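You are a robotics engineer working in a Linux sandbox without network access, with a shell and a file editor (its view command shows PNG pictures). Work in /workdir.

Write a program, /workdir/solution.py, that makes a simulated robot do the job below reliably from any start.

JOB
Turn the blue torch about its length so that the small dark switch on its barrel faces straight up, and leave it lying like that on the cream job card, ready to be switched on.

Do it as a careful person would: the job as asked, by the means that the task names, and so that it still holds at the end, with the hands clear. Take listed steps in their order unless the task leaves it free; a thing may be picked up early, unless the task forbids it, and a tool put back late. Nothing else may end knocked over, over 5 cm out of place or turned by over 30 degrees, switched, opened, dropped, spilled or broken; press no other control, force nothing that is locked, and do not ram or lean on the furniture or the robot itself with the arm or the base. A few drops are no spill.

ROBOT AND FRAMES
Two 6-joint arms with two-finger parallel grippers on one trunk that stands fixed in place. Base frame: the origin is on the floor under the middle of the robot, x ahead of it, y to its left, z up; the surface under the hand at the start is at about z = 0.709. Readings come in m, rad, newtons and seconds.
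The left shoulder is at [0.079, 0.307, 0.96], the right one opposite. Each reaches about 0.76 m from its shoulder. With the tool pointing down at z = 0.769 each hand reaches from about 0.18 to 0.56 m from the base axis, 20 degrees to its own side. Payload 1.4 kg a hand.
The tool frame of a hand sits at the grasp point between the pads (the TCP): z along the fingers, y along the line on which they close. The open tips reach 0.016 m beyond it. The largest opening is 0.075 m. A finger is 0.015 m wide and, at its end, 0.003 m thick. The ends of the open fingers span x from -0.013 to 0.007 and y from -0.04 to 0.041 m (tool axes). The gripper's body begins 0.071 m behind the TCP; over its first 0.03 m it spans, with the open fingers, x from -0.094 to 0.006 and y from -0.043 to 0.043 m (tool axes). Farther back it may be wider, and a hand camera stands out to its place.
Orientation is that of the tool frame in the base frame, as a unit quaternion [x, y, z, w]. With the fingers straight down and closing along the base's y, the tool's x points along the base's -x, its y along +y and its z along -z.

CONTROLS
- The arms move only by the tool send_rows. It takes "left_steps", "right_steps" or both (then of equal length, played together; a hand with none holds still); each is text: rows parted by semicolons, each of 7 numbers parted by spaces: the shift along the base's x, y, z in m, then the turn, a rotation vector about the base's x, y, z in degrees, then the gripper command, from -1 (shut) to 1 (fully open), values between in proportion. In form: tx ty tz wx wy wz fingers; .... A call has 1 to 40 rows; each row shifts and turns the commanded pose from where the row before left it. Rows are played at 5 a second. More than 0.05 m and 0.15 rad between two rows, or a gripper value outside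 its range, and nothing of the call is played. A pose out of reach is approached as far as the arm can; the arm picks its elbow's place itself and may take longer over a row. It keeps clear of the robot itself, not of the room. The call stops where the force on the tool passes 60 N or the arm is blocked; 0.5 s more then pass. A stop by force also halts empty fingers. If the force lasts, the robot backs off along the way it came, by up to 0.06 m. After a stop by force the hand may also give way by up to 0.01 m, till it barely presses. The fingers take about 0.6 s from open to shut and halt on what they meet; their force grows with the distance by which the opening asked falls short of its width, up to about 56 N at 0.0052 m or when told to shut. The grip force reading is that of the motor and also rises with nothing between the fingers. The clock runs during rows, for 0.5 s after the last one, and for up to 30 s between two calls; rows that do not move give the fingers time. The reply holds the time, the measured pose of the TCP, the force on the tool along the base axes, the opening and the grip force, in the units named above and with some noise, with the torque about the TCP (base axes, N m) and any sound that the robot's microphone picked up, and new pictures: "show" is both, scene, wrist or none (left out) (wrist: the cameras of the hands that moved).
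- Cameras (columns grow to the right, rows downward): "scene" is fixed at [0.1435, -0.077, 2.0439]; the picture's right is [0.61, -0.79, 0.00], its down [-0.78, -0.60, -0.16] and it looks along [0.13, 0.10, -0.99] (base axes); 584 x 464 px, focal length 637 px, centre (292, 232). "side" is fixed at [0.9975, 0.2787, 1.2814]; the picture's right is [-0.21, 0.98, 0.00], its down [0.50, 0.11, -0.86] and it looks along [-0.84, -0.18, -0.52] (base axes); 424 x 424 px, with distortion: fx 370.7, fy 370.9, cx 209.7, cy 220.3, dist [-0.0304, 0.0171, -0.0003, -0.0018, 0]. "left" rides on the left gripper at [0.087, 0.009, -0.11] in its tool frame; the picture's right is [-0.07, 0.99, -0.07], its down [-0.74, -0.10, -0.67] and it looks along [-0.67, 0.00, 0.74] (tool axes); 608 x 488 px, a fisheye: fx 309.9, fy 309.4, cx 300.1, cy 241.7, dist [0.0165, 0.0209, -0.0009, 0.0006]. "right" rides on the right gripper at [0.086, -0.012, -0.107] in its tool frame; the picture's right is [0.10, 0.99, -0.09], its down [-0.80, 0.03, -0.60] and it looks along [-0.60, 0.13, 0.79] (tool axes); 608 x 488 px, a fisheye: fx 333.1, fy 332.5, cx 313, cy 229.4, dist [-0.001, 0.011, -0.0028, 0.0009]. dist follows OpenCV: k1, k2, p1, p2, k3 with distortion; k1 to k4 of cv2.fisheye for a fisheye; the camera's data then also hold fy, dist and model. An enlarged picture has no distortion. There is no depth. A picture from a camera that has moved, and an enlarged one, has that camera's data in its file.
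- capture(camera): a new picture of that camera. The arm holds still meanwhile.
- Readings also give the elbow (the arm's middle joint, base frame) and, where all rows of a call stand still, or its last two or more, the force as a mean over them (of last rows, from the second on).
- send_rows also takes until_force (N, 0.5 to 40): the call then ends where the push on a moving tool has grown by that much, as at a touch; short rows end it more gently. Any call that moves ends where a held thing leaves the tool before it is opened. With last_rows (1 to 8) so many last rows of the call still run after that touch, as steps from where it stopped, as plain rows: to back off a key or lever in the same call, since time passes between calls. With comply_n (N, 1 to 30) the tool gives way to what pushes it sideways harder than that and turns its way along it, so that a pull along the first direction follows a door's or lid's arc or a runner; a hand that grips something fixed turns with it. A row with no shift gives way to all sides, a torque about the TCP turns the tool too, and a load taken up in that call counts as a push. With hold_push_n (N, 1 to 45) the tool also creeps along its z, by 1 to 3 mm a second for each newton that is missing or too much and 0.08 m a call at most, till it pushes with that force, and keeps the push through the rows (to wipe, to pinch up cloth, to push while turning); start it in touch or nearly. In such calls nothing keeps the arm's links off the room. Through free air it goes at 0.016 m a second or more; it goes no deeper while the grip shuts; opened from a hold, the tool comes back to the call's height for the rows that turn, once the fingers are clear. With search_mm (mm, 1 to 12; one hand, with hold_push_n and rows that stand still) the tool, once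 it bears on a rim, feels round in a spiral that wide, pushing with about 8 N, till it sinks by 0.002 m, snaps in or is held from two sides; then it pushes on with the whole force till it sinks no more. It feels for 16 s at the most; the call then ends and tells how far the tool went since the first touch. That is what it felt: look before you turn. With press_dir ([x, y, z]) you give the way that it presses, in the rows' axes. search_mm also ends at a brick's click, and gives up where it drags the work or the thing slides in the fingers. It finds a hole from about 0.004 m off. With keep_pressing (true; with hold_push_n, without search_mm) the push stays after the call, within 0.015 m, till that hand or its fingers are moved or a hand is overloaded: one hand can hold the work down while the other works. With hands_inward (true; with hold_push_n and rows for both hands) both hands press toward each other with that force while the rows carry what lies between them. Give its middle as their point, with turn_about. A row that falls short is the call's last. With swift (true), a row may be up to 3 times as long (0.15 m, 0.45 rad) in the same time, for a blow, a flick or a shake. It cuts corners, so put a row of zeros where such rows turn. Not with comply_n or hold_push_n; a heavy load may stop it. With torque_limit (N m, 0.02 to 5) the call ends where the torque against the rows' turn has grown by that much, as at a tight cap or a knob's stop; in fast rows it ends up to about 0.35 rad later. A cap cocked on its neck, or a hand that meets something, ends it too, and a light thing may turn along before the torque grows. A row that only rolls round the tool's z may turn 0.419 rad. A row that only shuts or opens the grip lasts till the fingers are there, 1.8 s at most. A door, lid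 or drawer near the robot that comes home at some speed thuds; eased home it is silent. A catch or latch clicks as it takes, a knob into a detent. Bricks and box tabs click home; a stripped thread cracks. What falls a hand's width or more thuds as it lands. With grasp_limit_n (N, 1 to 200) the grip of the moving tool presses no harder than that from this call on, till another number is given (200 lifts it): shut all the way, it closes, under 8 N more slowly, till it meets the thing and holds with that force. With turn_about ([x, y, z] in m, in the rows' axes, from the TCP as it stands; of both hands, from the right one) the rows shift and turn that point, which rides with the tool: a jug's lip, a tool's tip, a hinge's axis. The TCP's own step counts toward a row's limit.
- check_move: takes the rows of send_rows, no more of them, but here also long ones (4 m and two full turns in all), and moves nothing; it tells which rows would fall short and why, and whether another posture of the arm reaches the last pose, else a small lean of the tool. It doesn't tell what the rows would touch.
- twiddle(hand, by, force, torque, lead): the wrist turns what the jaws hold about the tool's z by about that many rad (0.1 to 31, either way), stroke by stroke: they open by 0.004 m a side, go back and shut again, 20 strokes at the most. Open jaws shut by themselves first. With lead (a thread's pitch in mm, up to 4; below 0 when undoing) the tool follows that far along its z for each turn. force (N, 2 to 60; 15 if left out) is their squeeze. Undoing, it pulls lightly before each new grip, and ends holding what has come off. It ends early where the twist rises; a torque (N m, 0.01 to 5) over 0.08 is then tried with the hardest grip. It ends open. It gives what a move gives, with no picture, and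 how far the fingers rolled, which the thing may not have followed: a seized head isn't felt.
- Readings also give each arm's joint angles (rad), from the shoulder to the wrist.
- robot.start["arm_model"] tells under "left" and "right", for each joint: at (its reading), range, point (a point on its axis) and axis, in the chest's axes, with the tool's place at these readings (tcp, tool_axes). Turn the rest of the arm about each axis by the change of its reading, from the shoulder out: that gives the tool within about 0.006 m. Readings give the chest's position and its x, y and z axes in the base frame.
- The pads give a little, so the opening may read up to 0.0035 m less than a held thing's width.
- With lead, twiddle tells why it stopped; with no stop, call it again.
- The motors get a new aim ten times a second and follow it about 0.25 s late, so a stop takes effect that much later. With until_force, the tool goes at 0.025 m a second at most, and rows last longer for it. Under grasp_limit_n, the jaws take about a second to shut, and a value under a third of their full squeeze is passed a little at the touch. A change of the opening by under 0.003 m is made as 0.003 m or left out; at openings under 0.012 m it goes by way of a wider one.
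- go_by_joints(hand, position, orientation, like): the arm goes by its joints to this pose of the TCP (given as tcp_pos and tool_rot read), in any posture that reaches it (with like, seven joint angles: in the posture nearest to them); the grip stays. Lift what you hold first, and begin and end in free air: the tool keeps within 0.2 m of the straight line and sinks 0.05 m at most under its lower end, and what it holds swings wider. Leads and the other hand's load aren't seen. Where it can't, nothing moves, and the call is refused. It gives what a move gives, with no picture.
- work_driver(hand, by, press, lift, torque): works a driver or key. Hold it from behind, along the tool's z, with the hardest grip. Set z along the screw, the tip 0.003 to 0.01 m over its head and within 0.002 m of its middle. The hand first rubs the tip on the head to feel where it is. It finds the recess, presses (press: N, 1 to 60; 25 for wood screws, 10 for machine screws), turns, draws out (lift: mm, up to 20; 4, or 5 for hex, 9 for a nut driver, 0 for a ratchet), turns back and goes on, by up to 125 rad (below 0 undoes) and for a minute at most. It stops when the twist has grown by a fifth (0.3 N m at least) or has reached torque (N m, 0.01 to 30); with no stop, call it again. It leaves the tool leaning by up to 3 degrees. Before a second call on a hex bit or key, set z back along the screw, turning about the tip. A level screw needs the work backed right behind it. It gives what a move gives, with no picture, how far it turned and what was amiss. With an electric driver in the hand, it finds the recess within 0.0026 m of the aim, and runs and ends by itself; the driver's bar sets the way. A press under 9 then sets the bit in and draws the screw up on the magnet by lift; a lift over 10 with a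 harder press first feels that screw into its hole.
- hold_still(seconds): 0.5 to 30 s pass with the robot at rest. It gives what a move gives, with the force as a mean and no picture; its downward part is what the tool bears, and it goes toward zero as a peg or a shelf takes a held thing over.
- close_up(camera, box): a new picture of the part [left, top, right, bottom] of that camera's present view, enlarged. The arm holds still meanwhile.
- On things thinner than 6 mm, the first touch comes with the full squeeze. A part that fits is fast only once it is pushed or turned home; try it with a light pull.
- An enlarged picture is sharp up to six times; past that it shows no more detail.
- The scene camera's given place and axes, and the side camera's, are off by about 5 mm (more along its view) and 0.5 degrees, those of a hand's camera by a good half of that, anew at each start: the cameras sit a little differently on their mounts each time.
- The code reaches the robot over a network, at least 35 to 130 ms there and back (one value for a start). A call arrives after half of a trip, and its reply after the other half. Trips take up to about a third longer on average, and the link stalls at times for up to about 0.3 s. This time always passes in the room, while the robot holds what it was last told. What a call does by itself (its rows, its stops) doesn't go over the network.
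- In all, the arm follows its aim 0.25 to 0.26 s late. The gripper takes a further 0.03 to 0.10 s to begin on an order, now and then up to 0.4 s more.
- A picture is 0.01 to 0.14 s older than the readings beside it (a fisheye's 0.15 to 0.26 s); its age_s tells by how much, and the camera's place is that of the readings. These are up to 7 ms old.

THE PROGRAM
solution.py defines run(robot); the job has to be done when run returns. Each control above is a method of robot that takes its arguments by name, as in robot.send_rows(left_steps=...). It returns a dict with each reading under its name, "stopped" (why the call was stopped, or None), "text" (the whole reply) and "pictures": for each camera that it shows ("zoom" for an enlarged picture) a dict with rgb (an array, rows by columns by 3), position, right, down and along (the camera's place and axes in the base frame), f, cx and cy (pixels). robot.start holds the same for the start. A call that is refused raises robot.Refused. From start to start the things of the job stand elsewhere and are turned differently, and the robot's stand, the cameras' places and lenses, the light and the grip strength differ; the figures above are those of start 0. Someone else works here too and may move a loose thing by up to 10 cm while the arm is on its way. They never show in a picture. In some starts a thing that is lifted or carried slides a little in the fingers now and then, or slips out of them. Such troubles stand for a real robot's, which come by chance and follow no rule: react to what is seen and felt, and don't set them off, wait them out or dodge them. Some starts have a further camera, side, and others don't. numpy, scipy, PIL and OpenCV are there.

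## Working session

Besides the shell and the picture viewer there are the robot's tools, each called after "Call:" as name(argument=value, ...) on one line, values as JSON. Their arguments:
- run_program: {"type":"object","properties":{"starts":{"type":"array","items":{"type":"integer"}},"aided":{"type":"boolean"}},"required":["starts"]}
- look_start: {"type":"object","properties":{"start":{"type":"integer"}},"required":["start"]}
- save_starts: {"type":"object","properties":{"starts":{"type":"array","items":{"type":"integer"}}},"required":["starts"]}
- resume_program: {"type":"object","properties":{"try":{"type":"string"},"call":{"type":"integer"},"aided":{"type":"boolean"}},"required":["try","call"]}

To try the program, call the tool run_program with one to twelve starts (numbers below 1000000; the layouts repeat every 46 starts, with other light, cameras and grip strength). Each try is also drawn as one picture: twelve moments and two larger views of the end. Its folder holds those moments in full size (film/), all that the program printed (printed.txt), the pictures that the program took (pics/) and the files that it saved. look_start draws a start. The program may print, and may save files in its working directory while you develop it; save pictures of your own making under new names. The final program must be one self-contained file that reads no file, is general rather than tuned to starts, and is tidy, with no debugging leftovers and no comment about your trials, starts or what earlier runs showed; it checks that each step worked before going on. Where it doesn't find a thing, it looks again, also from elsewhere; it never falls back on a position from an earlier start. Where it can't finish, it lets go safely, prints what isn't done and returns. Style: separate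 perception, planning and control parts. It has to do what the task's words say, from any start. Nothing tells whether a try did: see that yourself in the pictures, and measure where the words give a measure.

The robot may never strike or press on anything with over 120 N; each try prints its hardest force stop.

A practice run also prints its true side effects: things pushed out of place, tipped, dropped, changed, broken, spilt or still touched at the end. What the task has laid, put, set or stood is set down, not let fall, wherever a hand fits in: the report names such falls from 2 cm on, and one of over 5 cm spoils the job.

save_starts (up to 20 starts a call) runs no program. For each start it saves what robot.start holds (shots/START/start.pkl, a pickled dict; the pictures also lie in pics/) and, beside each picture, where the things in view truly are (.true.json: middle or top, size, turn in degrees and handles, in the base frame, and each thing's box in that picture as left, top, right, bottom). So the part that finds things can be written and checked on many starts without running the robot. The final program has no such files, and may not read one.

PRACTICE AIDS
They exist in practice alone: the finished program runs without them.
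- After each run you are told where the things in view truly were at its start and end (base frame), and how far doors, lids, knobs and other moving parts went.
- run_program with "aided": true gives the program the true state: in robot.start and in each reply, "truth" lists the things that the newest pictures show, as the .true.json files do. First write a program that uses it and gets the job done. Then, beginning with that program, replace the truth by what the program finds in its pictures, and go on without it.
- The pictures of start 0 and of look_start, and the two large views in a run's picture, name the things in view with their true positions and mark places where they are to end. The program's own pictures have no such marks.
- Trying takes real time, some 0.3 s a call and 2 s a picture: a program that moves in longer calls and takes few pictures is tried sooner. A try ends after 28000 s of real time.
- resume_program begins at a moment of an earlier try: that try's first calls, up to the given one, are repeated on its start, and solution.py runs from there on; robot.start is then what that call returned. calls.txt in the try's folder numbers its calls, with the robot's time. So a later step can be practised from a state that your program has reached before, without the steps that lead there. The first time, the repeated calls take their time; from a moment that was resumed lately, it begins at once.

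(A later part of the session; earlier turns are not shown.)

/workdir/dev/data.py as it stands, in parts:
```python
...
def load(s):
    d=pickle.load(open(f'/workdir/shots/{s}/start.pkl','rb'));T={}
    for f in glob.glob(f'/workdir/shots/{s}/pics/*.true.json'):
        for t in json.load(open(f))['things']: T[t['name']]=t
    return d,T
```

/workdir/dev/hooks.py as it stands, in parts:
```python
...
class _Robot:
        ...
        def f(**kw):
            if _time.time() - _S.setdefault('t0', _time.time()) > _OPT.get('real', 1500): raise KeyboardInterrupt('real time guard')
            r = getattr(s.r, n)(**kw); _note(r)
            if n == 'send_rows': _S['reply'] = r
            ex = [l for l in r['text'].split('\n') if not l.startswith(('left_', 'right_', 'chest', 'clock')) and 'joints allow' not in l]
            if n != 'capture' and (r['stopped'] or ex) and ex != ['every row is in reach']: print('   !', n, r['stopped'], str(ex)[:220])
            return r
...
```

```bash
cd /workdir && cp dev/solution_041.py solution.py && md5sum solution.py && ls runs/042_start87 runs/042_start87/pics && sed -n 420,735p solution.py
```

```text
b007512a510c5d8eeaa25ae81eb4bb80  solution.py
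runs/042_start87:
calls.txt
film
film.png
pics
printed.txt
solution.py

runs/042_start87/pics:
305_scene.json
305_scene.png
306_side.json
306_side.png
307_right.json
307_right.png
    torch, _ = fit_torch(view, rays[near], expected)
    gaps = silhouette_gaps(view, rays, torch)
    round_lens = (gaps < 0) & (silhouette_gaps(view, beyond, torch) < gaps)
    if (near & ~round_lens).sum() < 40:
        return None
    torch, score = fit_torch(view, rays[near & ~round_lens], torch)
    return torch if score > least_score and covered_share(view, blob, torch) >= 0.6 else None


def switch_evidence(view, torch):
    """For each of ROLLS: above zero where the barrel is dark at the switch's station, below where it is blue."""
    pose = torch.level_pose()
    radial = turn(X, ROLLS)[:, :3, 2]

    def blueness(stations):
        rings = (np.subtract(stations, 0.5)[:, None, None] * X + 0.096 * radial) * torch.length
        pixels = view.project(apply(pose, rings))
        return sample(view.blue, pixels) * view.frames(pixels, 0)

    beside = blueness([SWITCH_SPAN[0] - 0.04, SWITCH_SPAN[1] + 0.07]).min(0)
    dark = 1 - blueness(np.linspace(*SWITCH_SPAN, 9)[2:-2]).mean(0) / np.maximum(beside, 0.1)
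    facing = radial @ pose[:3, :3].T @ unit(view.pose[:3, 3] - torch.centre)
    weight = np.clip((facing - 0.3) / 0.2, 0, 1) * (beside > 0.4) * 0.001 / view.pixel_size(torch.centre)
    return weight * (np.clip(dark, 0, 1) - 0.5)


def switch_roll(evidence):
    """The angle of the dark patch in summed evidence, or None if no switch shows."""
    smooth = ndimage.gaussian_filter1d(evidence, 3, mode="wrap")
    if smooth.max() < 0.08:
        return None
    near = abs(wrap(ROLLS - ROLLS[smooth.argmax()])) < 40 * DEG
    dark = np.clip(evidence / smooth.max(), 0, 0.4)
    return np.angle((dark * near) @ np.exp(1j * ROLLS))


def card_sides(view, blob, bench):
    """Four lines around a pale blob on the bench, as (normal, offset, whether a real edge was seen)."""
    pixels, tangents = outline(view, blob, view.light)
    if len(pixels) < 60:
        return None
    points = view.on_plane(pixels, bench)
    grain = view.pixel_size(points.mean(0))
    normals = unit(np.cross(view.on_plane(pixels + tangents, bench) - points, Z))[:, :2]
    points = points[:, :2]
    hull = cv2.convexHull(points.astype(np.float32))
    outer = np.array([cv2.pointPolygonTest(hull, tuple(point), True) for point in points]) < 2 * grain
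    heading = np.angle(((normals[outer] @ [1, 1j]) ** 4).sum()) / 4
    sides = []
    for angle in heading + np.arange(4) * np.pi / 2:
        outward = np.array([np.cos(angle), np.sin(angle)])
        side = (outward, (points @ outward).max(), False)
        edge = points[outer & (normals @ outward > np.cos(20 * DEG))]
        if len(edge) >= 12:
            dx, dy, *through = cv2.fitLine((edge / grain).astype(np.float32), cv2.DIST_WELSCH, 0.7, 0.01, 1e-4)[:, 0]
            normal = np.array([dy, -dx]) * np.sign(outward @ [dy, -dx])
            offset = normal @ through * grain
            on_line = edge[abs(edge @ normal - offset) < grain]
            if len(on_line) >= 12 and np.ptp(on_line @ [dx, dy]) > 0.03 and normal @ outward > np.cos(12 * DEG):
                side = (normal, offset, True)
        sides.append(side)
    return sides


def pale_blobs(view):
    """Bright patches at several thresholds; parts that only the torch and its shadow divide count as one."""
    from_blue = ndimage.distance_transform_edt(~ndimage.binary_opening(view.tint > 0.08))
    for level in (1.45, 1.8, 2.3):
        pale = ndimage.binary_opening((view.light > level) & (abs(view.tint + 0.09) < 0.15))
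        pale = ndimage.binary_fill_holes(pale)
        yield from blobs(pale, 500)
        for shadow_width in (3, 14):
            for blob in blobs(pale | (from_blue <= shadow_width), 500):
                if len(parts := blobs(blob & pale, 60)) > 1:
                    yield np.any(parts, axis=0)


def find_card(view, bench, size, tolerance):
    """Corners of the printed cream rectangle of about that size, and whether all its edges were seen."""
    best, best_score = (None, False), -np.inf
    for blob in pale_blobs(view):
        sides = card_sides(view, blob, bench)
        if sides is None:
            continue
        normals, offsets, seen = map(np.array, zip(*sides))
        corners = np.array([[*np.linalg.solve(normals[[i - 1, i]], offsets[[i - 1, i]]), bench] for i in range(4)])
        if np.diff(Card.between(corners).size) > 0:
            corners = np.roll(corners, 1, axis=0)
        card = Card.between(corners)
        scale = card.size / size
        whole = seen.all() and abs(scale - 1).max() < tolerance and np.ptp(scale) < tolerance / 2
        if seen.sum() < 2 or scale.max() > 1 + tolerance or scale.prod() < 0.5:
            continue
        grid = np.mgrid[-0.44:0.45:0.02, -0.42:0.43:0.03, 0:1].reshape(3, -1).T * np.append(card.size, 0)
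        pixels = view.project(apply(card.pose(), grid))
        inside = sample(blob.astype(np.float32), pixels) > 0.99
        if inside.mean() + 0.3 * np.mean(sample(view.tint, pixels) > 0.14) < 0.4:
            continue
        pixels = pixels[inside]
        paper = cv2.morphologyEx(view.light, cv2.MORPH_CLOSE, np.ones((9, 9)))
        ink = np.mean(sample(view.light, pixels) < 0.88 * sample(paper, pixels))
        cream = -np.percentile(sample(view.tint, pixels), 25)
        score = 2 * whole + inside.mean() - np.ptp(scale) - abs(scale - 1).max()
        if ink > 0.03 and cream > 0.03 and np.median(sample(view.pink, pixels)) < 0.055 and score > best_score:
            best, best_score = (corners, whole), score
    return best


def consensus(levers, gaps, damping, tolerance=0.0008, least=30):
    """A small move for which levers @ move matches most gaps. Hidden edges make gaps too small, never too large."""
    def solve(rows):
        weights = np.swapaxes(levers[rows], -1, -2)
        return np.linalg.solve(weights @ levers[rows] + np.diag(damping ** 2), weights @ gaps[rows, None])[..., 0]

    if len(gaps) < least:
        return None
    guesses = solve(np.random.default_rng(0).integers(len(gaps), size=(500, 4))) @ levers.T
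    agree = abs(gaps - guesses) < tolerance
    best = agree[np.argmax(agree.sum(1) - (gaps > guesses + 2 * tolerance).sum(1) - abs(guesses).max(1) / tolerance)]
    return solve(best) if best.sum() >= least else None


def track_card(view, expected):
    """The card where it lies within a centimetre of the expected place, from whichever of its edges show."""
    corners = expected.landmarks()
    sides = np.roll(corners, -1, axis=0) - corners
    points = np.concatenate(corners + np.linspace(0.08, 0.92, 40)[:, None, None] * sides)
    outward = np.tile(unit(np.cross(sides, Z)), (40, 1))
    steps = np.arange(-0.015, 0.015, 0.0004)
    pixels = view.project(points[:, None] + steps[:, None] * outward[:, None])
    brightest_beyond = np.maximum.accumulate(sample(view.light, pixels)[:, ::-1], axis=1)[:, ::-1]
    fall = brightest_beyond[:, :-4] - brightest_beyond[:, 4:]
    clear = (view.frames(pixels) & (sample(view.tint, pixels) < 0.14)).all(1)
    clear &= fall.max(1) > 0.3 * brightest_beyond[:, 0]
    gaps = steps[2:-2][fall.argmax(1)][clear]
    rays = points - view.pose[:3, 3]
    levers = np.column_stack([outward[:, :2], -(outward * rays).sum(1) / rays[:, 2],
                              np.cross(points - expected.centre, outward)[:, 2]])[clear]
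    move = consensus(levers, gaps, np.array([0.1, 0.1, 0.7, 0.005]))
    if move is None:
        return None
    return replace(expected, centre=expected.centre + [*move[:2], 0], yaw=expected.yaw + move[3])


class Survey:
    """Bundle adjustment of joint offsets, camera mounts, bench height and the things' sizes and places.

    Each thing has a list of places: a sighting that contradicts the earlier ones opens a new place.
    """

    JOINT_SPREAD = np.array([1.5, 1.5, 2, 3, 3, 3.5]) * DEG
    PLAY_SPREAD = np.full(6, 0.15 * DEG)
    HAND_MOUNT_SPREAD = np.array([0.003] * 3 + [0.3 * DEG] * 3)
    FIXED_MOUNT_SPREAD = np.array([0.005, 0.005, 0.01] + [0.5 * DEG] * 3)
    PIXEL_NOISE = {"card": 0.4, "torch": 1.5}

    def __init__(self, arms):
        self.arms = arms
        self.start_over()

    def start_over(self):
        bench = min(arm.tool[2, 3] for arm in self.arms.values()) - USUAL_HAND_HEIGHT
        self.priors = {"bench": ([bench], [0.06]), "card scale": ([1], [0.07]), "length": ([USUAL_LENGTH], [0.015])}
        self.priors.update({side: (np.zeros(6), self.JOINT_SPREAD) for side in self.arms})
        self.values = {name: np.array(mean) for name, (mean, _) in self.priors.items()}
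        self.sightings = []
        self.places = {}
        self.misfit = 0.0

    @property
    def bench(self):
        return self.values["bench"][0]

    @property
    def length(self):
        return self.values["length"][0]

    @property
    def card_size(self):
        return self.values["card scale"] * USUAL_CARD

    def joint_offsets(self, side):
        return self.values[side]

    def camera_pose(self, view, values=None):
        values = values or self.values
        mount = values.get(("mount", view.camera), np.zeros(6))
        pose = view.read_pose @ make_pose(mount[:3], Rotation.from_rotvec(mount[3:]))
        if view.joints is None:
            return pose
        joints = view.joints + values[view.camera] + values.get(view, 0)
        true, read = self.arms[view.camera].pose(np.array([joints, view.joints]))
        return true @ np.linalg.solve(read, pose)

    def thing(self, kind):
        return self._thing_at(self.places[kind], self.values) if kind in self.places else None

    def views_of(self, kind):
        """The views that show a thing at its latest place."""
        return [view for view, seen in self.sightings if self.places.get(kind) in seen]

    def add(self, view):
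        """Use whatever the view shows in full; tells whether it showed anything that fits."""
        found = {}
        corners, whole = find_card(view, self.bench, self.card_size, 0.3)
        if whole:
            found["card"] = corners
        torch = find_torch(view, self.bench, self.length, 0.75)
        if torch:
            found["torch"] = torch.landmarks()
        known = set(found) & set(self.places)
        for moved in (set(), {"torch"}, {"card"}, {"card", "torch"}):
            if found and moved <= known and self._try_adding(view, found, known - moved):
                return True
        return False

    def _try_adding(self, view, found, unmoved):
        priors, places, seen = dict(self.priors), dict(self.places), {}
        on_hand = view.joints is not None
        priors["mount", view.camera] = (np.zeros(6), self.HAND_MOUNT_SPREAD if on_hand else self.FIXED_MOUNT_SPREAD)
        if on_hand:
            priors[view] = (np.zeros(6), self.PLAY_SPREAD)
        for kind, points in found.items():
            yaw = angle_about(Z, X, points[0] - points[1] if kind == "card" else points[1] - points[0])
            if kind not in unmoved:
                places[kind] = (kind, len(self.sightings))
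                count = 3 if kind == "card" else 5
                priors[places[kind]] = ([*points.mean(0)[:2], yaw, 0.03, RESTING_PITCH][:count],
                                        [0.3, 0.3, 1, 0.015, 1 * DEG][:count])
            elif kind == "card" and np.cos(yaw - self.thing(kind).yaw) < 0:
                points = np.roll(points, 2, axis=0)
            seen[places[kind]] = view.bearings(points)
        sightings = [(earlier, shown) for earlier, shown in self.sightings
                     if on_hand or earlier.camera != view.camera or shown.keys() != seen.keys()] + [(view, seen)]
        values, misfit = self._solve(priors, sightings)
        if misfit > self.misfit + 60:
            return False
        self.priors, self.places, self.sightings, self.values, self.misfit = priors, places, sightings, values, misfit
        for earlier, _ in sightings:
            earlier.pose = self.camera_pose(earlier)
        return True

    @staticmethod
    def _thing_at(place, values):
        x, y, yaw, *rest = values[place]
        bench = values["bench"][0]
        if place[0] == "card":
            return Card(np.array([x, y, bench]), yaw, values["card scale"] * USUAL_CARD)
        return Torch(np.array([x, y, bench + rest[0]]), yaw, rest[1], values["length"][0])

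    def _solve(self, priors, sightings):
        means, spreads = (np.concatenate(part) for part in zip(*priors.values()))
        cuts = np.cumsum([len(mean) for mean, _ in priors.values()])

        def unpack(scaled):
            return dict(zip(priors, np.split(means + scaled * spreads, cuts)))

        def residuals(scaled):
            values, errors = unpack(scaled), [scaled]
            places = {place for _, seen in sightings for place in seen}
            landmarks = {place: self._thing_at(place, values).landmarks() for place in places}
            for view, seen in sightings:
                camera = self.camera_pose(view, values)
                for place, bearings in seen.items():
                    expected = unit((landmarks[place] - camera[:3, 3]) @ camera[:3, :3])
                    errors.append((expected - bearings).ravel() * view.focal[0] / self.PIXEL_NOISE[place[0]])
            return np.concatenate(errors)

        start = np.concatenate([self.values.get(name, mean) for name, (mean, _) in priors.items()])
        result = least_squares(residuals, (start - means) / spreads, method="lm", ftol=1e-3)
        return unpack(result.x), 2 * result.cost


class Obstacles:
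    """Distance to what may stand on the bench, from an overhead view.

    Dark areas count as trays, and so do thin bright lines such as the bench's worn edge. Coloured things, and
    whatever lies out of the picture ahead of the parked hands, count as being as tall as the picture allows.
    """

    CELL = RIM_HEIGHT / 4
    TALLEST = 0.245
    PARKED_REACH = 0.39

    def __init__(self, view, card, torch):
        light = ndimage.median_filter(view.light, 5)
        dark = ndimage.binary_opening(light < 0.62 * np.median(light), iterations=2).astype(np.uint8)
        lines = sum(blobs(ndimage.white_tophat(view.light, 7) > 0.25, 100), np.zeros_like(light))
        coloured = np.zeros_like(dark)
        for blob in blobs(ndimage.binary_opening((view.tint > 0.085) | (view.tint < -0.21), iterations=2), 200):
            blob = ndimage.binary_dilation(ndimage.binary_fill_holes(blob), iterations=3)
            if covered_share(view, blob, torch) < 0.2:
                cv2.fillConvexPoly(coloured, cv2.convexHull(cv2.findNonZero(blob.astype(np.uint8))), 1)
            else:
                dark[blob] = 0
        self.corner = np.array([0.1, -0.55, card.centre[2]])
        offsets = np.moveaxis(np.mgrid[:100, :122, :36], 0, -1) * self.CELL
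        points = self.corner + offsets
        pixels = view.project(points)
        ahead = (points[..., 0] > self.PARKED_REACH) & (card.margin(points) < -0.04)
        heights = np.where(view.frames(pixels, 0), sample(self.TALLEST * coloured + RIM_HEIGHT * dark, pixels),
                           self.TALLEST * ahead)
        on_line = (sample(ndimage.maximum_filter(lines, 3), pixels) > 0) & (card.margin(points) < -0.012)
        filled = offsets[..., 2] < np.clip(heights, RIM_HEIGHT * on_line, self.TALLEST) + self.CELL / 2
        self.field = ndimage.distance_transform_edt(np.cumprod(filled, axis=2) == 0) * self.CELL

    def distance(self, points):
        cells = np.moveaxis((points - self.corner) / self.CELL, -1, 0)
        return ndimage.map_coordinates(self.field, cells, order=1, mode="nearest")

    def free_radius(self, points):
        """Level distance from points on the bench to the nearest tray or taller thing, up to a few centimetres."""
        above = points * [1, 1, 0] + (self.corner[2] + 2 * RIM_HEIGHT) * Z
        return np.sqrt(np.maximum(self.distance(above) ** 2 - RIM_HEIGHT ** 2, 0))
```

View /workdir/runs/042_start87/film.png

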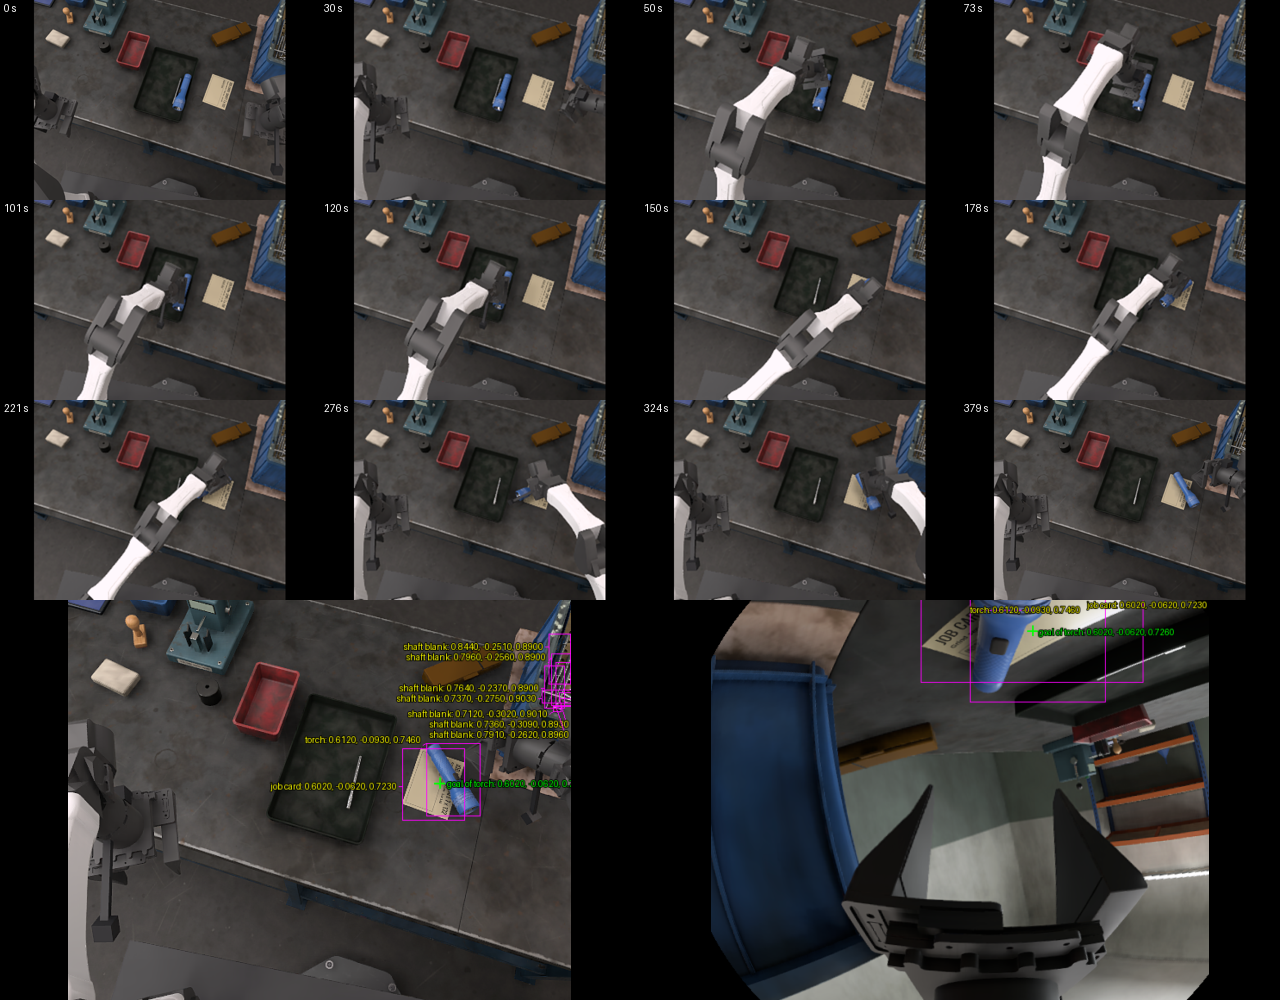

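```bash
cd /workdir && md5sum solution.py && cat > dev/t_diff.py <<'E'
import sys,glob,cv2,numpy as np
ims=[]
for run in sys.argv[1:]:
  for d in sorted(glob.glob(f'/workdir/runs/{run}_start*')):
    F=sorted(glob.glob(d+'/film/*.png'))
    a,b=(cv2.GaussianBlur(cv2.imread(f),(0,0),.8).astype(float) for f in (F[0],F[-1]))
    diff=abs(a-b).max(2)
    o=(a*0.6).astype(np.uint8); o[diff>14]=(0,255,255)
    o=cv2.resize(o,(400,320),interpolation=cv2.INTER_AREA)
    cv2.putText(o,d.split('/')[-1],(5,18),0,.6,(255,255,255),2);ims.append(o)
while len(ims)%4: ims.append(ims[0]*0)
cv2.imwrite('/workdir/dev/d.png',np.vstack([np.hstack(ims[i:i+4]) for i in range(0,len(ims),4)]))
E
python dev/t_diff.py 041; sed -n 285,330p src/p2_planning.py; cat dev/t_plan.py; ls dev; cat dev/build.sh
```

```text
b007512a510c5d8eeaa25ae81eb4bb80  solution.py
    def placements(self, hold, torch, card, count):
        """So many of the best ways to put the torch down. hold is the hand's pose in the torch's frame."""
        upright = -angle_about(X, Z, -hold[:3, 2])
        options = [self._rests(upright, torch, card)]
        if abs(upright) < MOST_LEAN and self.history.laid_down and self.history.spent < 1:
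            options.append(self._chocks(upright, torch, card))
        poses, costs, kinds = map(np.concatenate, zip(*options))
        roll = roll_of(poses)
        next_grasp = poses @ turn(X, np.copysign(FLAT / 2, roll) - roll + upright) @ hold
        swing = abs(angle_about(Z, torch.pose()[:3, 0], poses[:, :3, 0]))
        costs += np.where(swing < 100 * DEG, 0.3 * swing, np.inf) + 25 * norm((poses[:, :3, 3] - card.centre)[:, :2])
        costs += self.effort(poses @ hold) + np.minimum(self.effort(next_grasp) / 2, 3)
        costs += 300 * hinge(0.025 - self.obstacles.free_radius(apply(poses, SPINE * torch.length))).sum(-1)
        return [Placement(poses[i], costs[i], *kinds[i]) for i in np.argsort(costs)[:count] if np.isfinite(costs[i])]

    def _rests(self, upright, torch, card):
        """Poses on a flat: on the card or, for the other arm to go on from, between the arms."""
        rests = nearest_rest(upright) + FLAT * np.array([-1, 0, 1])
        along, aside = grid(np.array([-0.22, -0.15, -0.09, -0.04, 0.05]) * torch.length, [0, -0.02, 0.02])
        roll, swing = grid(rests[abs(rests - upright) < MOST_LEAN], np.arange(-90, 91, 10) * DEG)
        heading = turn(Z, torch.yaw + swing)
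        on_card = shift(*card.centre) @ heading @ shift(along, aside)[:, None]
        between_arms = shift(*grid([0.35, 0.5], [-0.08, -0.02]), card.centre[2])[:, None] @ heading
        poses = (np.concatenate([on_card, between_arms]) @ shift(z=RESTING_HEIGHT * torch.length)
                 @ turn(Y, RESTING_PITCH) @ turn(X, roll))
        overhang = hinge(0.012 - card.margin(apply(poses, SPINE * torch.length)))
        wanted = BEST_REST if self.history.spent >= 1 else 0
        costs = 20 + np.minimum(overhang @ [10, 150, 900, 100], 40) + 12 * abs(wrap(roll - wanted)) / FLAT
        return poses.reshape(-1, 4, 4), costs.ravel(), np.zeros((costs.size, 2), int)

    def _chocks(self, upright, torch, card):
        """Poses with the switch up, the heel at an edge of the card and the barrel over the card."""
        edge, way, crossing, along = grid([-1, 1], [-1, 1], CHOCK_CROSSINGS, [-0.025, -0.012, 0, 0.012])
        heel, roll = HEEL * torch.length, [index * self.history.chock_leans[index] for index in way]
        across = -card.size[1] / 2 - heel[0] * np.sin(crossing)
        poses = (card.pose() @ turn(Z, edge * np.pi / 2) @ shift(across, way * along, RESTING_HEIGHT * torch.length)
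                 @ turn(Z, way * (np.pi / 2 - crossing)) @ turn(Y, RESTING_PITCH)
                 @ turn(Y, -CHOCK_TAIL_LIFT, heel) @ turn(X, roll, heel))
        off_middle = abs(along + heel[0] * np.cos(crossing))
        drift = self.history.card_drift
        drifted = np.column_stack([card.inward(edge)[:, :2] @ drift[:2], way * drift[2]]) / MOST_CARD_DRIFT
        costs = drifted @ [3, 2] + 0.3 * np.array([self.history.chocks[self.arm.side, index] for index in edge])
        costs += 100 * abs(across) + 100 * hinge(off_middle - 0.035) + 8 * (abs(upright) > FLAT / 3)
        return poses, np.where(off_middle < card.size[0] / 2 - 0.01, costs, np.inf), np.column_stack([edge, way])


import sys,time
from sol import *
from data import load
from multiprocessing import Pool
def one(s):
    d,T=load(s);t=T['torch'];c=T['job card']
    arms={h:Arm(d,h) for h in SIDES};sv=Survey(arms);sv.values['bench'][0]=c['centre'][2];L=t['size'][0]/1.012
    card=Card(np.array(c['centre']),c['yaw']*DEG,np.array(c['size'][:2]))
    to=Torch(np.array(t['centre'])-[0,0,.002],(t['yaw']+180)*DEG,3*DEG,L,(18-t['tilt'])*DEG)
    t0=time.time();ob=Obstacles(View('scene',d['pictures']['scene']),card,to);line_=f'{s:2d}'
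    H=(ob.field==0).sum(2)-1;im=cv2.applyColorMap(np.uint8(np.sqrt(H/27)*255),cv2.COLORMAP_VIRIDIS);im=cv2.resize(im,None,fx=2,fy=2,interpolation=0)
    px=lambda P:np.int32((P-ob.corner)[:,1::-1]/ob.CELL*2)
    cv2.polylines(im,[px(card.landmarks())],True,(255,255,255));cv2.polylines(im,[px(to.landmarks())],True,(255,255,255),2)
    hist=History();PP={h:Planner(arms[h],sv,hist) for h in SIDES};cal={min(PP,key=lambda h:PP[h].reach(card.pose()))};nch=0
    for P in PP.values():P.obstacles=ob
    for k in range(6):
        B=[]
        for h,P in PP.items():
            gs=P.grasps(to,card)
            if gs:B.append((gs[0].cost+4*(h not in cal),h,P,gs[0]))
        if not B: line_+=' NONE';break
        _,h,P,G_=min(B);cal.add(h);g=G_.pose;hold=turn(X,-to.roll)@g;pl=G_.onward;e=Torch.at(pl.pose,L);G=to.level_pose()@g;H_=pl.pose@hold
        line_+=f" |{h[0]} {G_.cost:4.1f} p{np.arcsin(g[0,2])/DEG:.0f}{'f' if g[0,0]>0 else ''} l{G_.lean/DEG:.0f} sw{wrap(e.yaw-to.yaw)/DEG:.0f} o{norm((e.centre-card.centre)[:2])*1e3:.0f} sl{P.slack(H_):.2f} r{e.roll/DEG:.0f}"
        hist.rests_in_a_row=1
        cv2.polylines(im,[px(e.landmarks())],True,(0,0,255) if not pl.edge else (0,255,0),1)
        to=e
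        if pl.edge:
            line_+=f" E{pl.edge}";nch+=1;hist.chocks[h,pl.edge]+=1
            to=replace(e,roll=np.sign(e.roll)*18*DEG,pitch=3*DEG)
            if nch==2:break
    im=im[::-1,::-1].copy();cv2.putText(im,str(s),(3,14),0,.5,(255,255,255))
    return line_+f' t{time.time()-t0:.0f}',im
if __name__=='__main__':
    with Pool(4) as p:R=p.map(one,range(36))
    for l,_ in R:print(l)
    O=[i for _,i in R]
    cv2.imwrite('c.png',np.vstack([np.hstack(O[i:i+6]) for i in range(0,36,6)]))
a.txt
b.txt
build.sh
c.png
cam.py
crops.py
d.png
data.py
e1.py
e2.py
e3.py
ed.py
exp_base.py
exp_servo.py
fitq.py
flow.py
heel.npy
hooks.py
kin.py
list.py
m87.png
mont.py
p.sh
pnp.pkl
pnp.py
prof.py
scene0.png
scene1.png
scene2.png
sol.py
sol_old.py
solution_038.py
solution_041.py
src_v1
src_v10
src_v2
src_v3
src_v4
src_v5
src_v6
src_v7
src_v8
src_v9
stats.py
summ.py
t_asym.py
t_card.py
t_card2.py
t_ch.py
t_dbg.py
t_det.py
t_det2.py
t_diff.py
t_drift.py
t_edge.py
t_end.py
t_end41.py
t_fall.py
t_far.py
t_find.py
t_flex.py
t_fz.py
t_gap.py
t_heel.py
t_id.py
t_id2.py
t_id3.py
t_id4.py
t_k.py
t_lag.py
t_lay.py
t_lean.py
t_lift.py
t_moves.py
t_near.py
t_pic.py
t_pick.py
t_plan.py
t_rel.py
t_room.py
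t_seq.py
t_slide.py
t_sw.py
t_teal.py
t_top.py
t_tune.py
t_views.py
t_w.py
t_w2.py
t_w3.py
t_whole.py
t_whole2.py
t_x.py
t_y.py
t_z.py
t_zoom.py
tf.py
tune_all.npy
tune_body.py
viz.py
x_bal.py
x_chock.py
x_id.py
x_id2.py
x_id3.py
x_room.py
x_tune.py
x_two.py
#!/bin/bash
# build.sh [hooks]
cd /workdir && cat src/p[0-9]_*.py > dev/sol.py
if [ -n "$1" ]; then cat dev/sol.py dev/$1.py > solution.py; fi
```

View /workdir/dev/d.png

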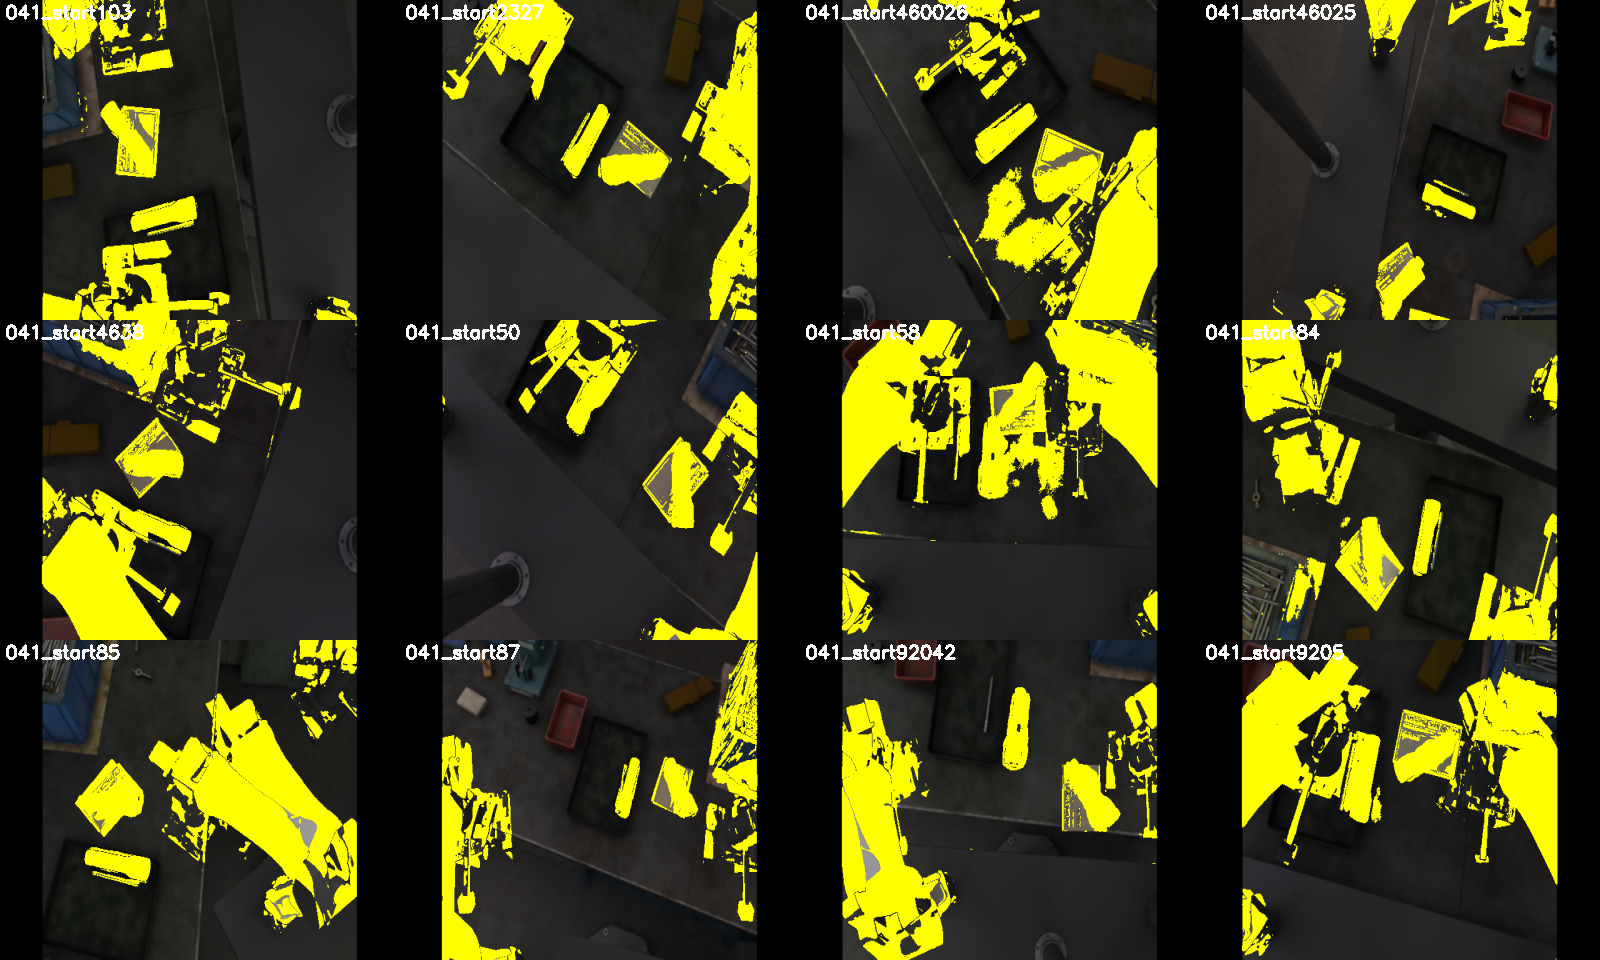

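```bash
cd /workdir && cat > dev/t_diff.py <<'E'
import sys,glob,cv2,numpy as np
ims=[]
for run in sys.argv[1:]:
  for d in sorted(glob.glob(f'/workdir/runs/{run}_start*')):
    F=sorted(glob.glob(d+'/pics/*scene.png'),key=lambda f:int(f.split('/')[-1].split('_')[0]))
    a,b=(cv2.GaussianBlur(cv2.imread(f),(0,0),1).astype(float) for f in (F[1],F[-1]))
    b*=np.median(a,(0,1))/np.median(b,(0,1))
    diff=abs(a-b).max(2)
    o=(a*0.9).astype(np.uint8); o[diff>22]=(0,255,255)
    o=cv2.resize(o,(300,240),interpolation=cv2.INTER_AREA)
    cv2.putText(o,d.split('/')[-1],(5,18),0,.5,(255,255,255),2);ims.append(o)
n=6 if len(ims)>12 else 4
while len(ims)%n: ims.append(ims[0]*0)
cv2.imwrite('/workdir/dev/d.png',np.vstack([np.hstack(ims[i:i+n]) for i in range(0,len(ims),n)]))
E
python dev/t_diff.py 038 041; cat dev/hooks.py; cat dev/summ.py; cat dev/data.py; ls shots | tr '\n' ' '; python - <<'E'
import json
J=json.load(open('/workdir/runs/041_start87/pics/305_scene.json'));print(J)
E
```

```text
# ---- practice logging (not part of the program)
import pickle as _pk, traceback as _tb, time as _time, sys as _sys
np.set_printoptions(precision=4, suppress=True, linewidth=200)
_run = run
_S = dict(truth={}, clock=0, views=[], moves=[], job=None, reply=None)
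_OPT = dict(real=3000)
def _mm(v): return str(np.round(np.asarray(v) * 1e3, 1))
def _dg(v): return str(np.round(np.asarray(v) / DEG, 1))
def _note(r):
    for t in r.get('truth', []): _S['truth'][t['name']] = t
    _S['clock'] = r.get('clock', _S['clock'])
class _Robot:
    def __init__(s, robot):
        s.r = robot; s.start = dict(robot.start); s.Refused = robot.Refused; _note(s.start)
        if _OPT.get('noside'): s.start['pictures'] = {k: v for k, v in s.start['pictures'].items() if k != 'side'}
    def __getattr__(s, n):
        def f(**kw):
            if _time.time() - _S.setdefault('t0', _time.time()) > _OPT.get('real', 1500): raise KeyboardInterrupt('real time guard')
            r = getattr(s.r, n)(**kw); _note(r)
            if n == 'send_rows': _S['reply'] = r
            ex = [l for l in r['text'].split('\n') if not l.startswith(('left_', 'right_', 'chest', 'clock')) and 'joints allow' not in l]
            if n != 'capture' and (r['stopped'] or ex) and ex != ['every row is in reach']: print('   !', n, r['stopped'], str(ex)[:220])
            return r
        return f
def _wrap(cls, name, after):
    old = getattr(cls, name)
    def new(s, *a, **k):
        out = old(s, *a, **k); after(s, out, *a, **k); return out
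    setattr(cls, name, new)
DEBUG = []
_fit = fit_torch
def fit_torch(*a):
    o = _fit(*a); DEBUG.append(o); return o
_ta = Survey._try_adding
def _tadd(s, view, found, unmoved):
    m = s.misfit; o = _ta(s, view, found, unmoved); print("  add", view.camera, list(found), unmoved, o and round(s.misfit - m, 1)); return o
Survey._try_adding = _tadd
def _terr(t):
    T = _S['truth'].get('torch'); s = f"{np.round(t.centre, 3)} yaw {t.yaw / DEG:.1f} pitch {t.pitch / DEG:.1f} roll {t.roll / DEG:.1f}"
    if T: s += f" | err {_mm(t.centre - T['centre'])} {wrap(t.yaw - (T['yaw'] + 180) * DEG) / DEG:.1f} tilt {T['tilt']}"
    return s
def _v(s, out, camera, picture, joints=None):
    s.n = len(_S['views']); j = _S['job']
    for d in _S['views']:
        if 'view' in d and not any(d['view'] is v for v, _ in j.survey.sightings): d['pose'] = d.pop('view').pose
    if s.n > _OPT.get('keep', 90): picture = None
    _S['views'].append(dict(camera=camera, picture=picture, joints=joints, truth=dict(_S['truth']), view=s, by=_sys._getframe(3).f_code.co_name,
                            torch=j.torch and vars(j.torch), card=j.card and vars(j.card), bench=j.survey.bench, width=j.hands[camera].width if camera in SIDES else 0))
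_wrap(View, '__init__', _v)
_wrap(Job, '__init__', lambda s, o, r: _S.update(job=s))
_wrap(Job, 'note_torch', lambda s, o, t, v: print(f"[{_S['clock']:.0f}] v{v[-1].n if v else ''} {v[-1].camera if v else ''} torch", _terr(s.torch), '' if s.switch_seen else 'unseen', f'sc {DEBUG[-1][1]:.2f}' if DEBUG else ''))
def _c(s, o, v):
    T = _S['truth'].get('job card'); print(f"      v{v.n} {v.camera} card {o}", np.round(s.card.centre, 3), _dg(s.card.yaw), f"| err {_mm(s.card.centre - T['centre'])}" if T else '')
_wrap(Job, 'spot_card', _c)
def _a(s, o):
    T = _S['truth']; V = s.survey.values
    print('survey bench %.4f L %.4f' % (s.survey.bench, s.survey.length), s.card.size, *([f"| err card {_mm(s.card.centre - T['job card']['centre'])} size {_mm(s.card.size - T['job card']['size'][:2])} L {s.survey.length / T['torch']['size'][0]:.3f}"] if 'job card' in T else []))
    for h in s.calibrated: print('  ', h, _dg(V[h]), _mm(V['mount', h][:3]), _dg(V['mount', h][3:]))
_wrap(Job, 'adopt_survey', _a)
_wrap(Job, 'choose_grasp', lambda s, g: print(f"grasp {s.hand.side} pitch {np.arcsin(g.pose[0, 2]) / DEG:.0f} lean {g.lean / DEG:.0f} flip {g.pose[0, 0] > 0} at {g.part.station:.2f} cost {g.cost:.1f} open {s.hand.planner.lies_open(s.torch, s.card)}"))
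_wrap(Job, 'watch_load', lambda s, h, h0: print('      hold', _mm(h[:3, 3] - h0[:3, 3]), 'aside %.1f' % ((np.linalg.inv(h) @ [h[0, 3], 0, 0, 1])[1] * 1e3), 'turn', _dg(Rotation.from_matrix(h[:3, :3] @ h0[:3, :3].T).as_rotvec())))
def _f(s): return f"F {_S['reply'][s.side + '_ft_force']} w {s.width:.4f}"
_wrap(Hand, 'settle', lambda s, o, p, *a, **k: print('      settle', _mm(s.pose[:3, 3] - p[:3, 3]), _f(s)))
_wrap(Hand, 'creep', lambda s, o, p, *a, **k: print('      creep', _mm(s.pose[:3, 3] - p[:3, 3]), _f(s), _S['truth'].get('torch', {}).get('foot_top_z', '')))
_wrap(Hand, 'shut', lambda s, o: print('      shut %.3f L' % (s.width / _S['job'].torch.length), _f(s)))
_wrap(Job, 'choose_placement', lambda s, o, h, ht: print(f"  place edge {o[0].edge or None} way {o[0].way} cost {o[0].cost:.1f}", _terr(Torch.at(o[0].pose, s.torch.length)).split('|')[0]))
_wrap(Hand, 'drag', lambda s, o, a, b, p, *k: print('      drag' if k else '      slide', _mm(apply(s.pose - b, p[None])[0]), _f(s), 'tilt', _S['truth'].get('torch', {}).get('tilt', '')))
_wrap(Hand, 'relax', lambda s, o: print('      relax', _f(s), 'tilt', _S['truth'].get('torch', {}).get('tilt', '')))
_tc = track_card
def track_card(v, c):
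    o = _tc(v, c); f = _sys._getframe(1)
    if f.f_code.co_name == 'card_gives_way':
        l = f.f_locals; T = _S['truth'].get('job card'); h = apply(l['placement'].pose, l['heel'])
        print('      give at %.1f seen %s true %s' % ((l['hand'].pose - l['at_edge'])[:3, 3] @ l['inward'] * 1e3, o and '%.1f' % (-o.margin(h)[0] * 1e3), T and '%.1f' % ((T['centre'] - c.centre) @ l['inward'] * 1e3)))
    return o
_wrap(Job, 'unclasp', lambda s, o: print('      open tilt', _S['truth'].get('torch', {}).get('tilt', ''), 'jump', _mm((_S['moves'][-1]['pose'] - _S['moves'][-2]['pose'])[:3, 3] @ s.hand.pose[:3, :3])))
_send = Hand._send
def _logsend(s, aims, **k):
    m = dict(side=s.side, q0=s.joints, aim0=s.arm.solve(s.aim), aims=s.arm.solve(np.array(aims)), opening=s.opening, by=[_sys._getframe(i).f_code.co_name for i in (1, 2, 3)])
    try: _send(s, aims, **k)
    finally: _S['moves'].append(dict(m, q1=s.joints, width=s.width, F=_S['reply'][s.side + '_ft_force'], clock=_S['clock'], pose=s.pose, torch=_S['truth'].get('torch'), card=_S['truth'].get('job card')))
Hand._send = _logsend
_pick0 = Job.pick
def _pick(s):
    if _OPT.get('fakecard') and not _S.get('faked'):
        _S['faked'] = True; g = np.random.default_rng(int(s.card.centre[0] * 1e6)); a = g.uniform(-1.7, 1.7); d = g.uniform(0.03, 0.1)
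        s.card = replace(s.card, centre=s.card.centre + d * np.array([np.cos(a), np.sin(a), 0]), yaw=s.card.yaw + g.uniform(-.4, .4)); print('FAKE card', d, a)
    return _pick0(s)
Job.pick = _pick
def run(robot):
    t0 = _time.process_time()
    try: _run(_Robot(robot))
    except BaseException: _tb.print_exc(file=_sys.stdout)
    for v in _S['views']:
        if 'view' in v: v['pose'] = v.pop('view').pose
    j = _S['job']
    _pk.dump(dict(start=robot.start, views=_S['views'], moves=_S['moves'], values={k: v for k, v in j.survey.values.items() if not isinstance(k, View)}), open('log.pkl', 'wb'))
    print('clock', _S['clock'], 'cpu %.0f' % (_time.process_time() - t0), 'real %.0f' % (_time.time() - _S['t0']), 'views', len(_S['views']), 'moves', len(_S['moves']))
    print(' ' * 2500)
MOST_ROUNDS = min(MOST_ROUNDS, _OPT.get('rounds', 99))
import sys,re,glob
for run in sys.argv[1:]:
  for f in sorted(glob.glob(f'/workdir/runs/{run}_start*/printed.txt'),key=lambda f:int(re.search(r'start(\d+)',f)[1])):
    t=open(f).read();o=[];sg=0;kind='None';t0=None
    for l in t.split('\n'):
        if l.startswith('grasp'): g=l.split();last=f"{g[1][0]}{g[3]}{'' if g[5]=='0' else '/'+g[5]}{'H' if g[9]=='0.17' else ''}"
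        elif 'place edge' in l: kind=l.split()[2];s=int(l.split()[4])
        elif 'relax' in l: m=re.search(r'tilt (\d+)',l);t0=m and int(m[1])
        elif 'open tilt' in l: sg=1
        elif l.startswith('[') and sg:
            sg=0;m=re.search(r'tilt (\d+)',l);seen=float(re.search(r'roll (\S+)',l)[1])
            o.append(f"{last}:rest{seen:.0f}" if kind=='None' else f"{last}:({s*(18-t0) if m else ''}>{s*(18-int(m[1])) if m else round(s*seen)})")
        elif l.startswith(('Trying','Setback')): o.append('<'+(l.split(' ',1)[1][:46] if 'left the tool' not in l else 'slip')+'>');sg=0
        elif l.startswith('      hold') and not l.startswith('      hold [0. 0. 0.]'): o.append('~')
    fin=[l for l in t.split('\n') if l.startswith('[')][-1:];m=fin and re.search(r' (\w+) torch.*roll (\S+)(?:.*tilt (\d+))?',fin[0])
    print(re.search(r'start(\d+)',f)[1],*o,'=>',m and m.groups(),'DONE' if 'switch straight up.' in t else [l for l in t.split('\n') if 'Not done' in l or 'Error' in l])
import pickle,json,glob
import numpy as np
def load(s):
    d=pickle.load(open(f'/workdir/shots/{s}/start.pkl','rb'));T={}
    for f in glob.glob(f'/workdir/shots/{s}/pics/*.true.json'):
        for t in json.load(open(f))['things']: T[t['name']]=t
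    return d,T
0 1 10 11 12 13 14 15 16 17 18 19 2 20 21 22 23 24 25 26 27 28 29 3 30 31 32 33 34 35 4 5 6 7 8 9 {'position': [0.1708, 0.1227, 1.6589], 'right': [0.1888, -0.982, 0.0], 'down': [-0.92, -0.1769, -0.3496], 'along': [0.3433, 0.066, -0.9369], 'f': 536.5, 'cx': 292.0, 'cy': 232.0, 'age_s': 0.078}
```

View /workdir/dev/d.png

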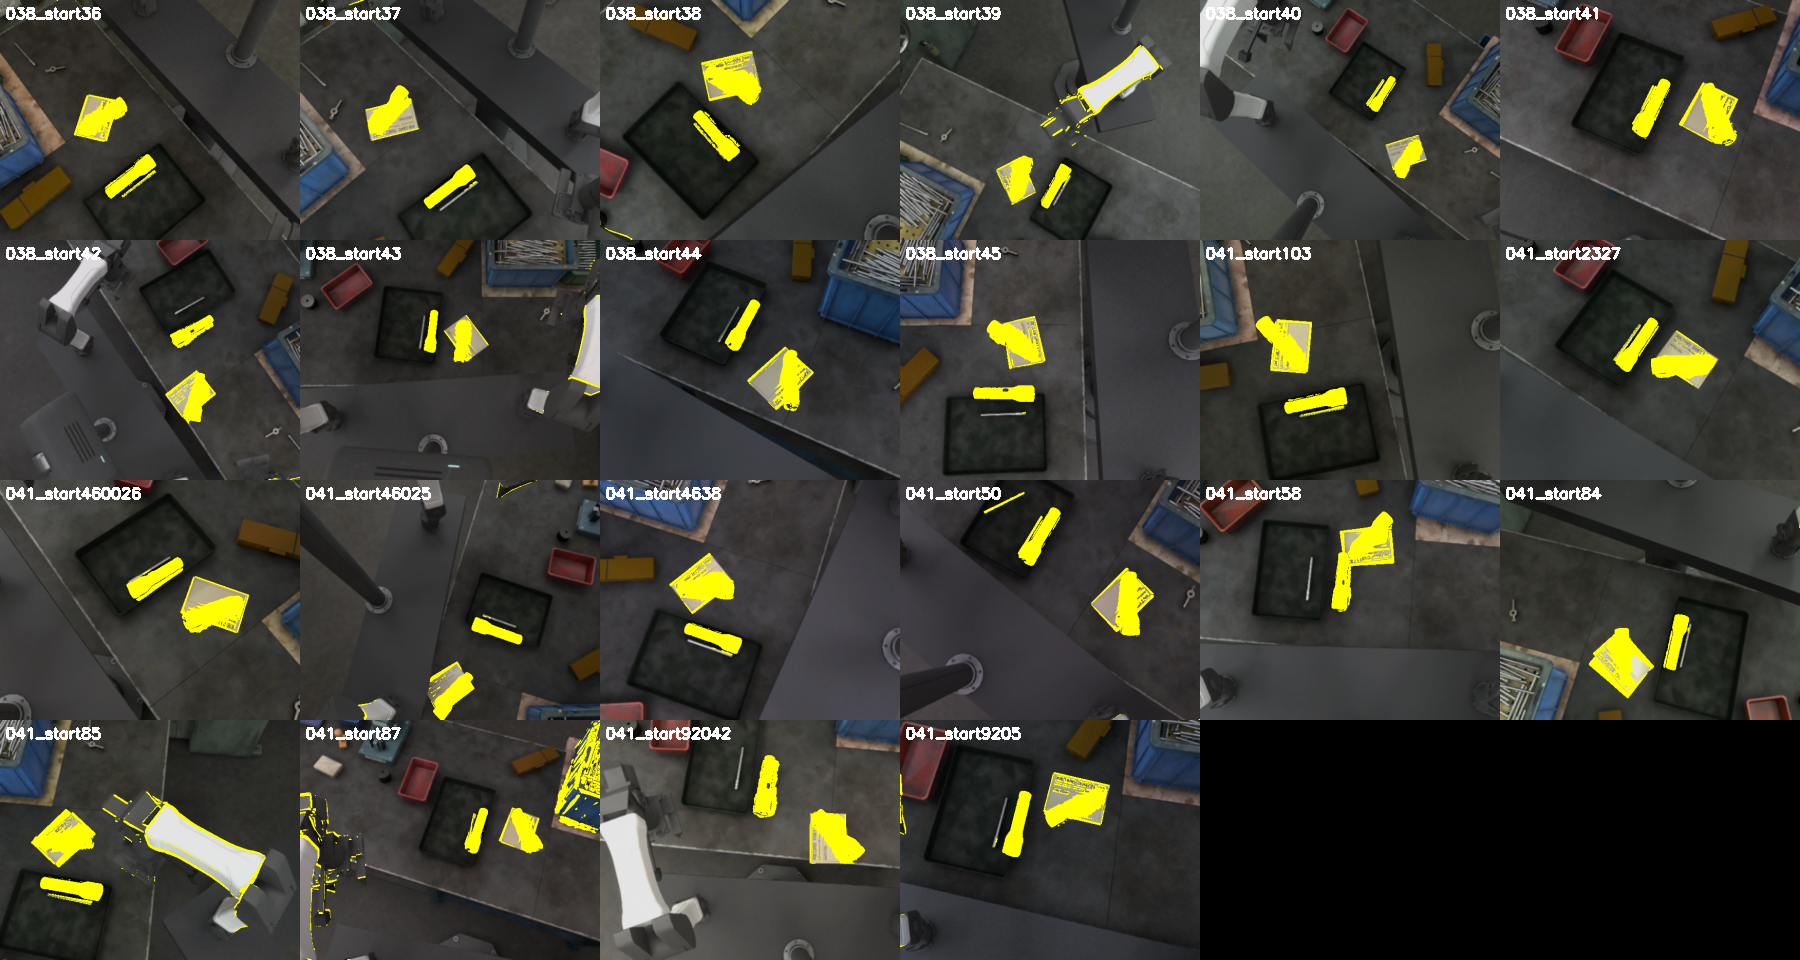

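```bash
cd /workdir && python - <<'E'
import cv2,numpy as np
d='/workdir/runs/042_start87/pics/'
ims=[cv2.imread(d+n+'.png') for n in ('305_scene','306_side')]
ims=[cv2.resize(i,(int(i.shape[1]*760/i.shape[0]),760),interpolation=cv2.INTER_CUBIC) for i in ims]
cv2.imwrite('/workdir/dev/m87.png',np.hstack(ims))
E
```

```text
(no output)
```

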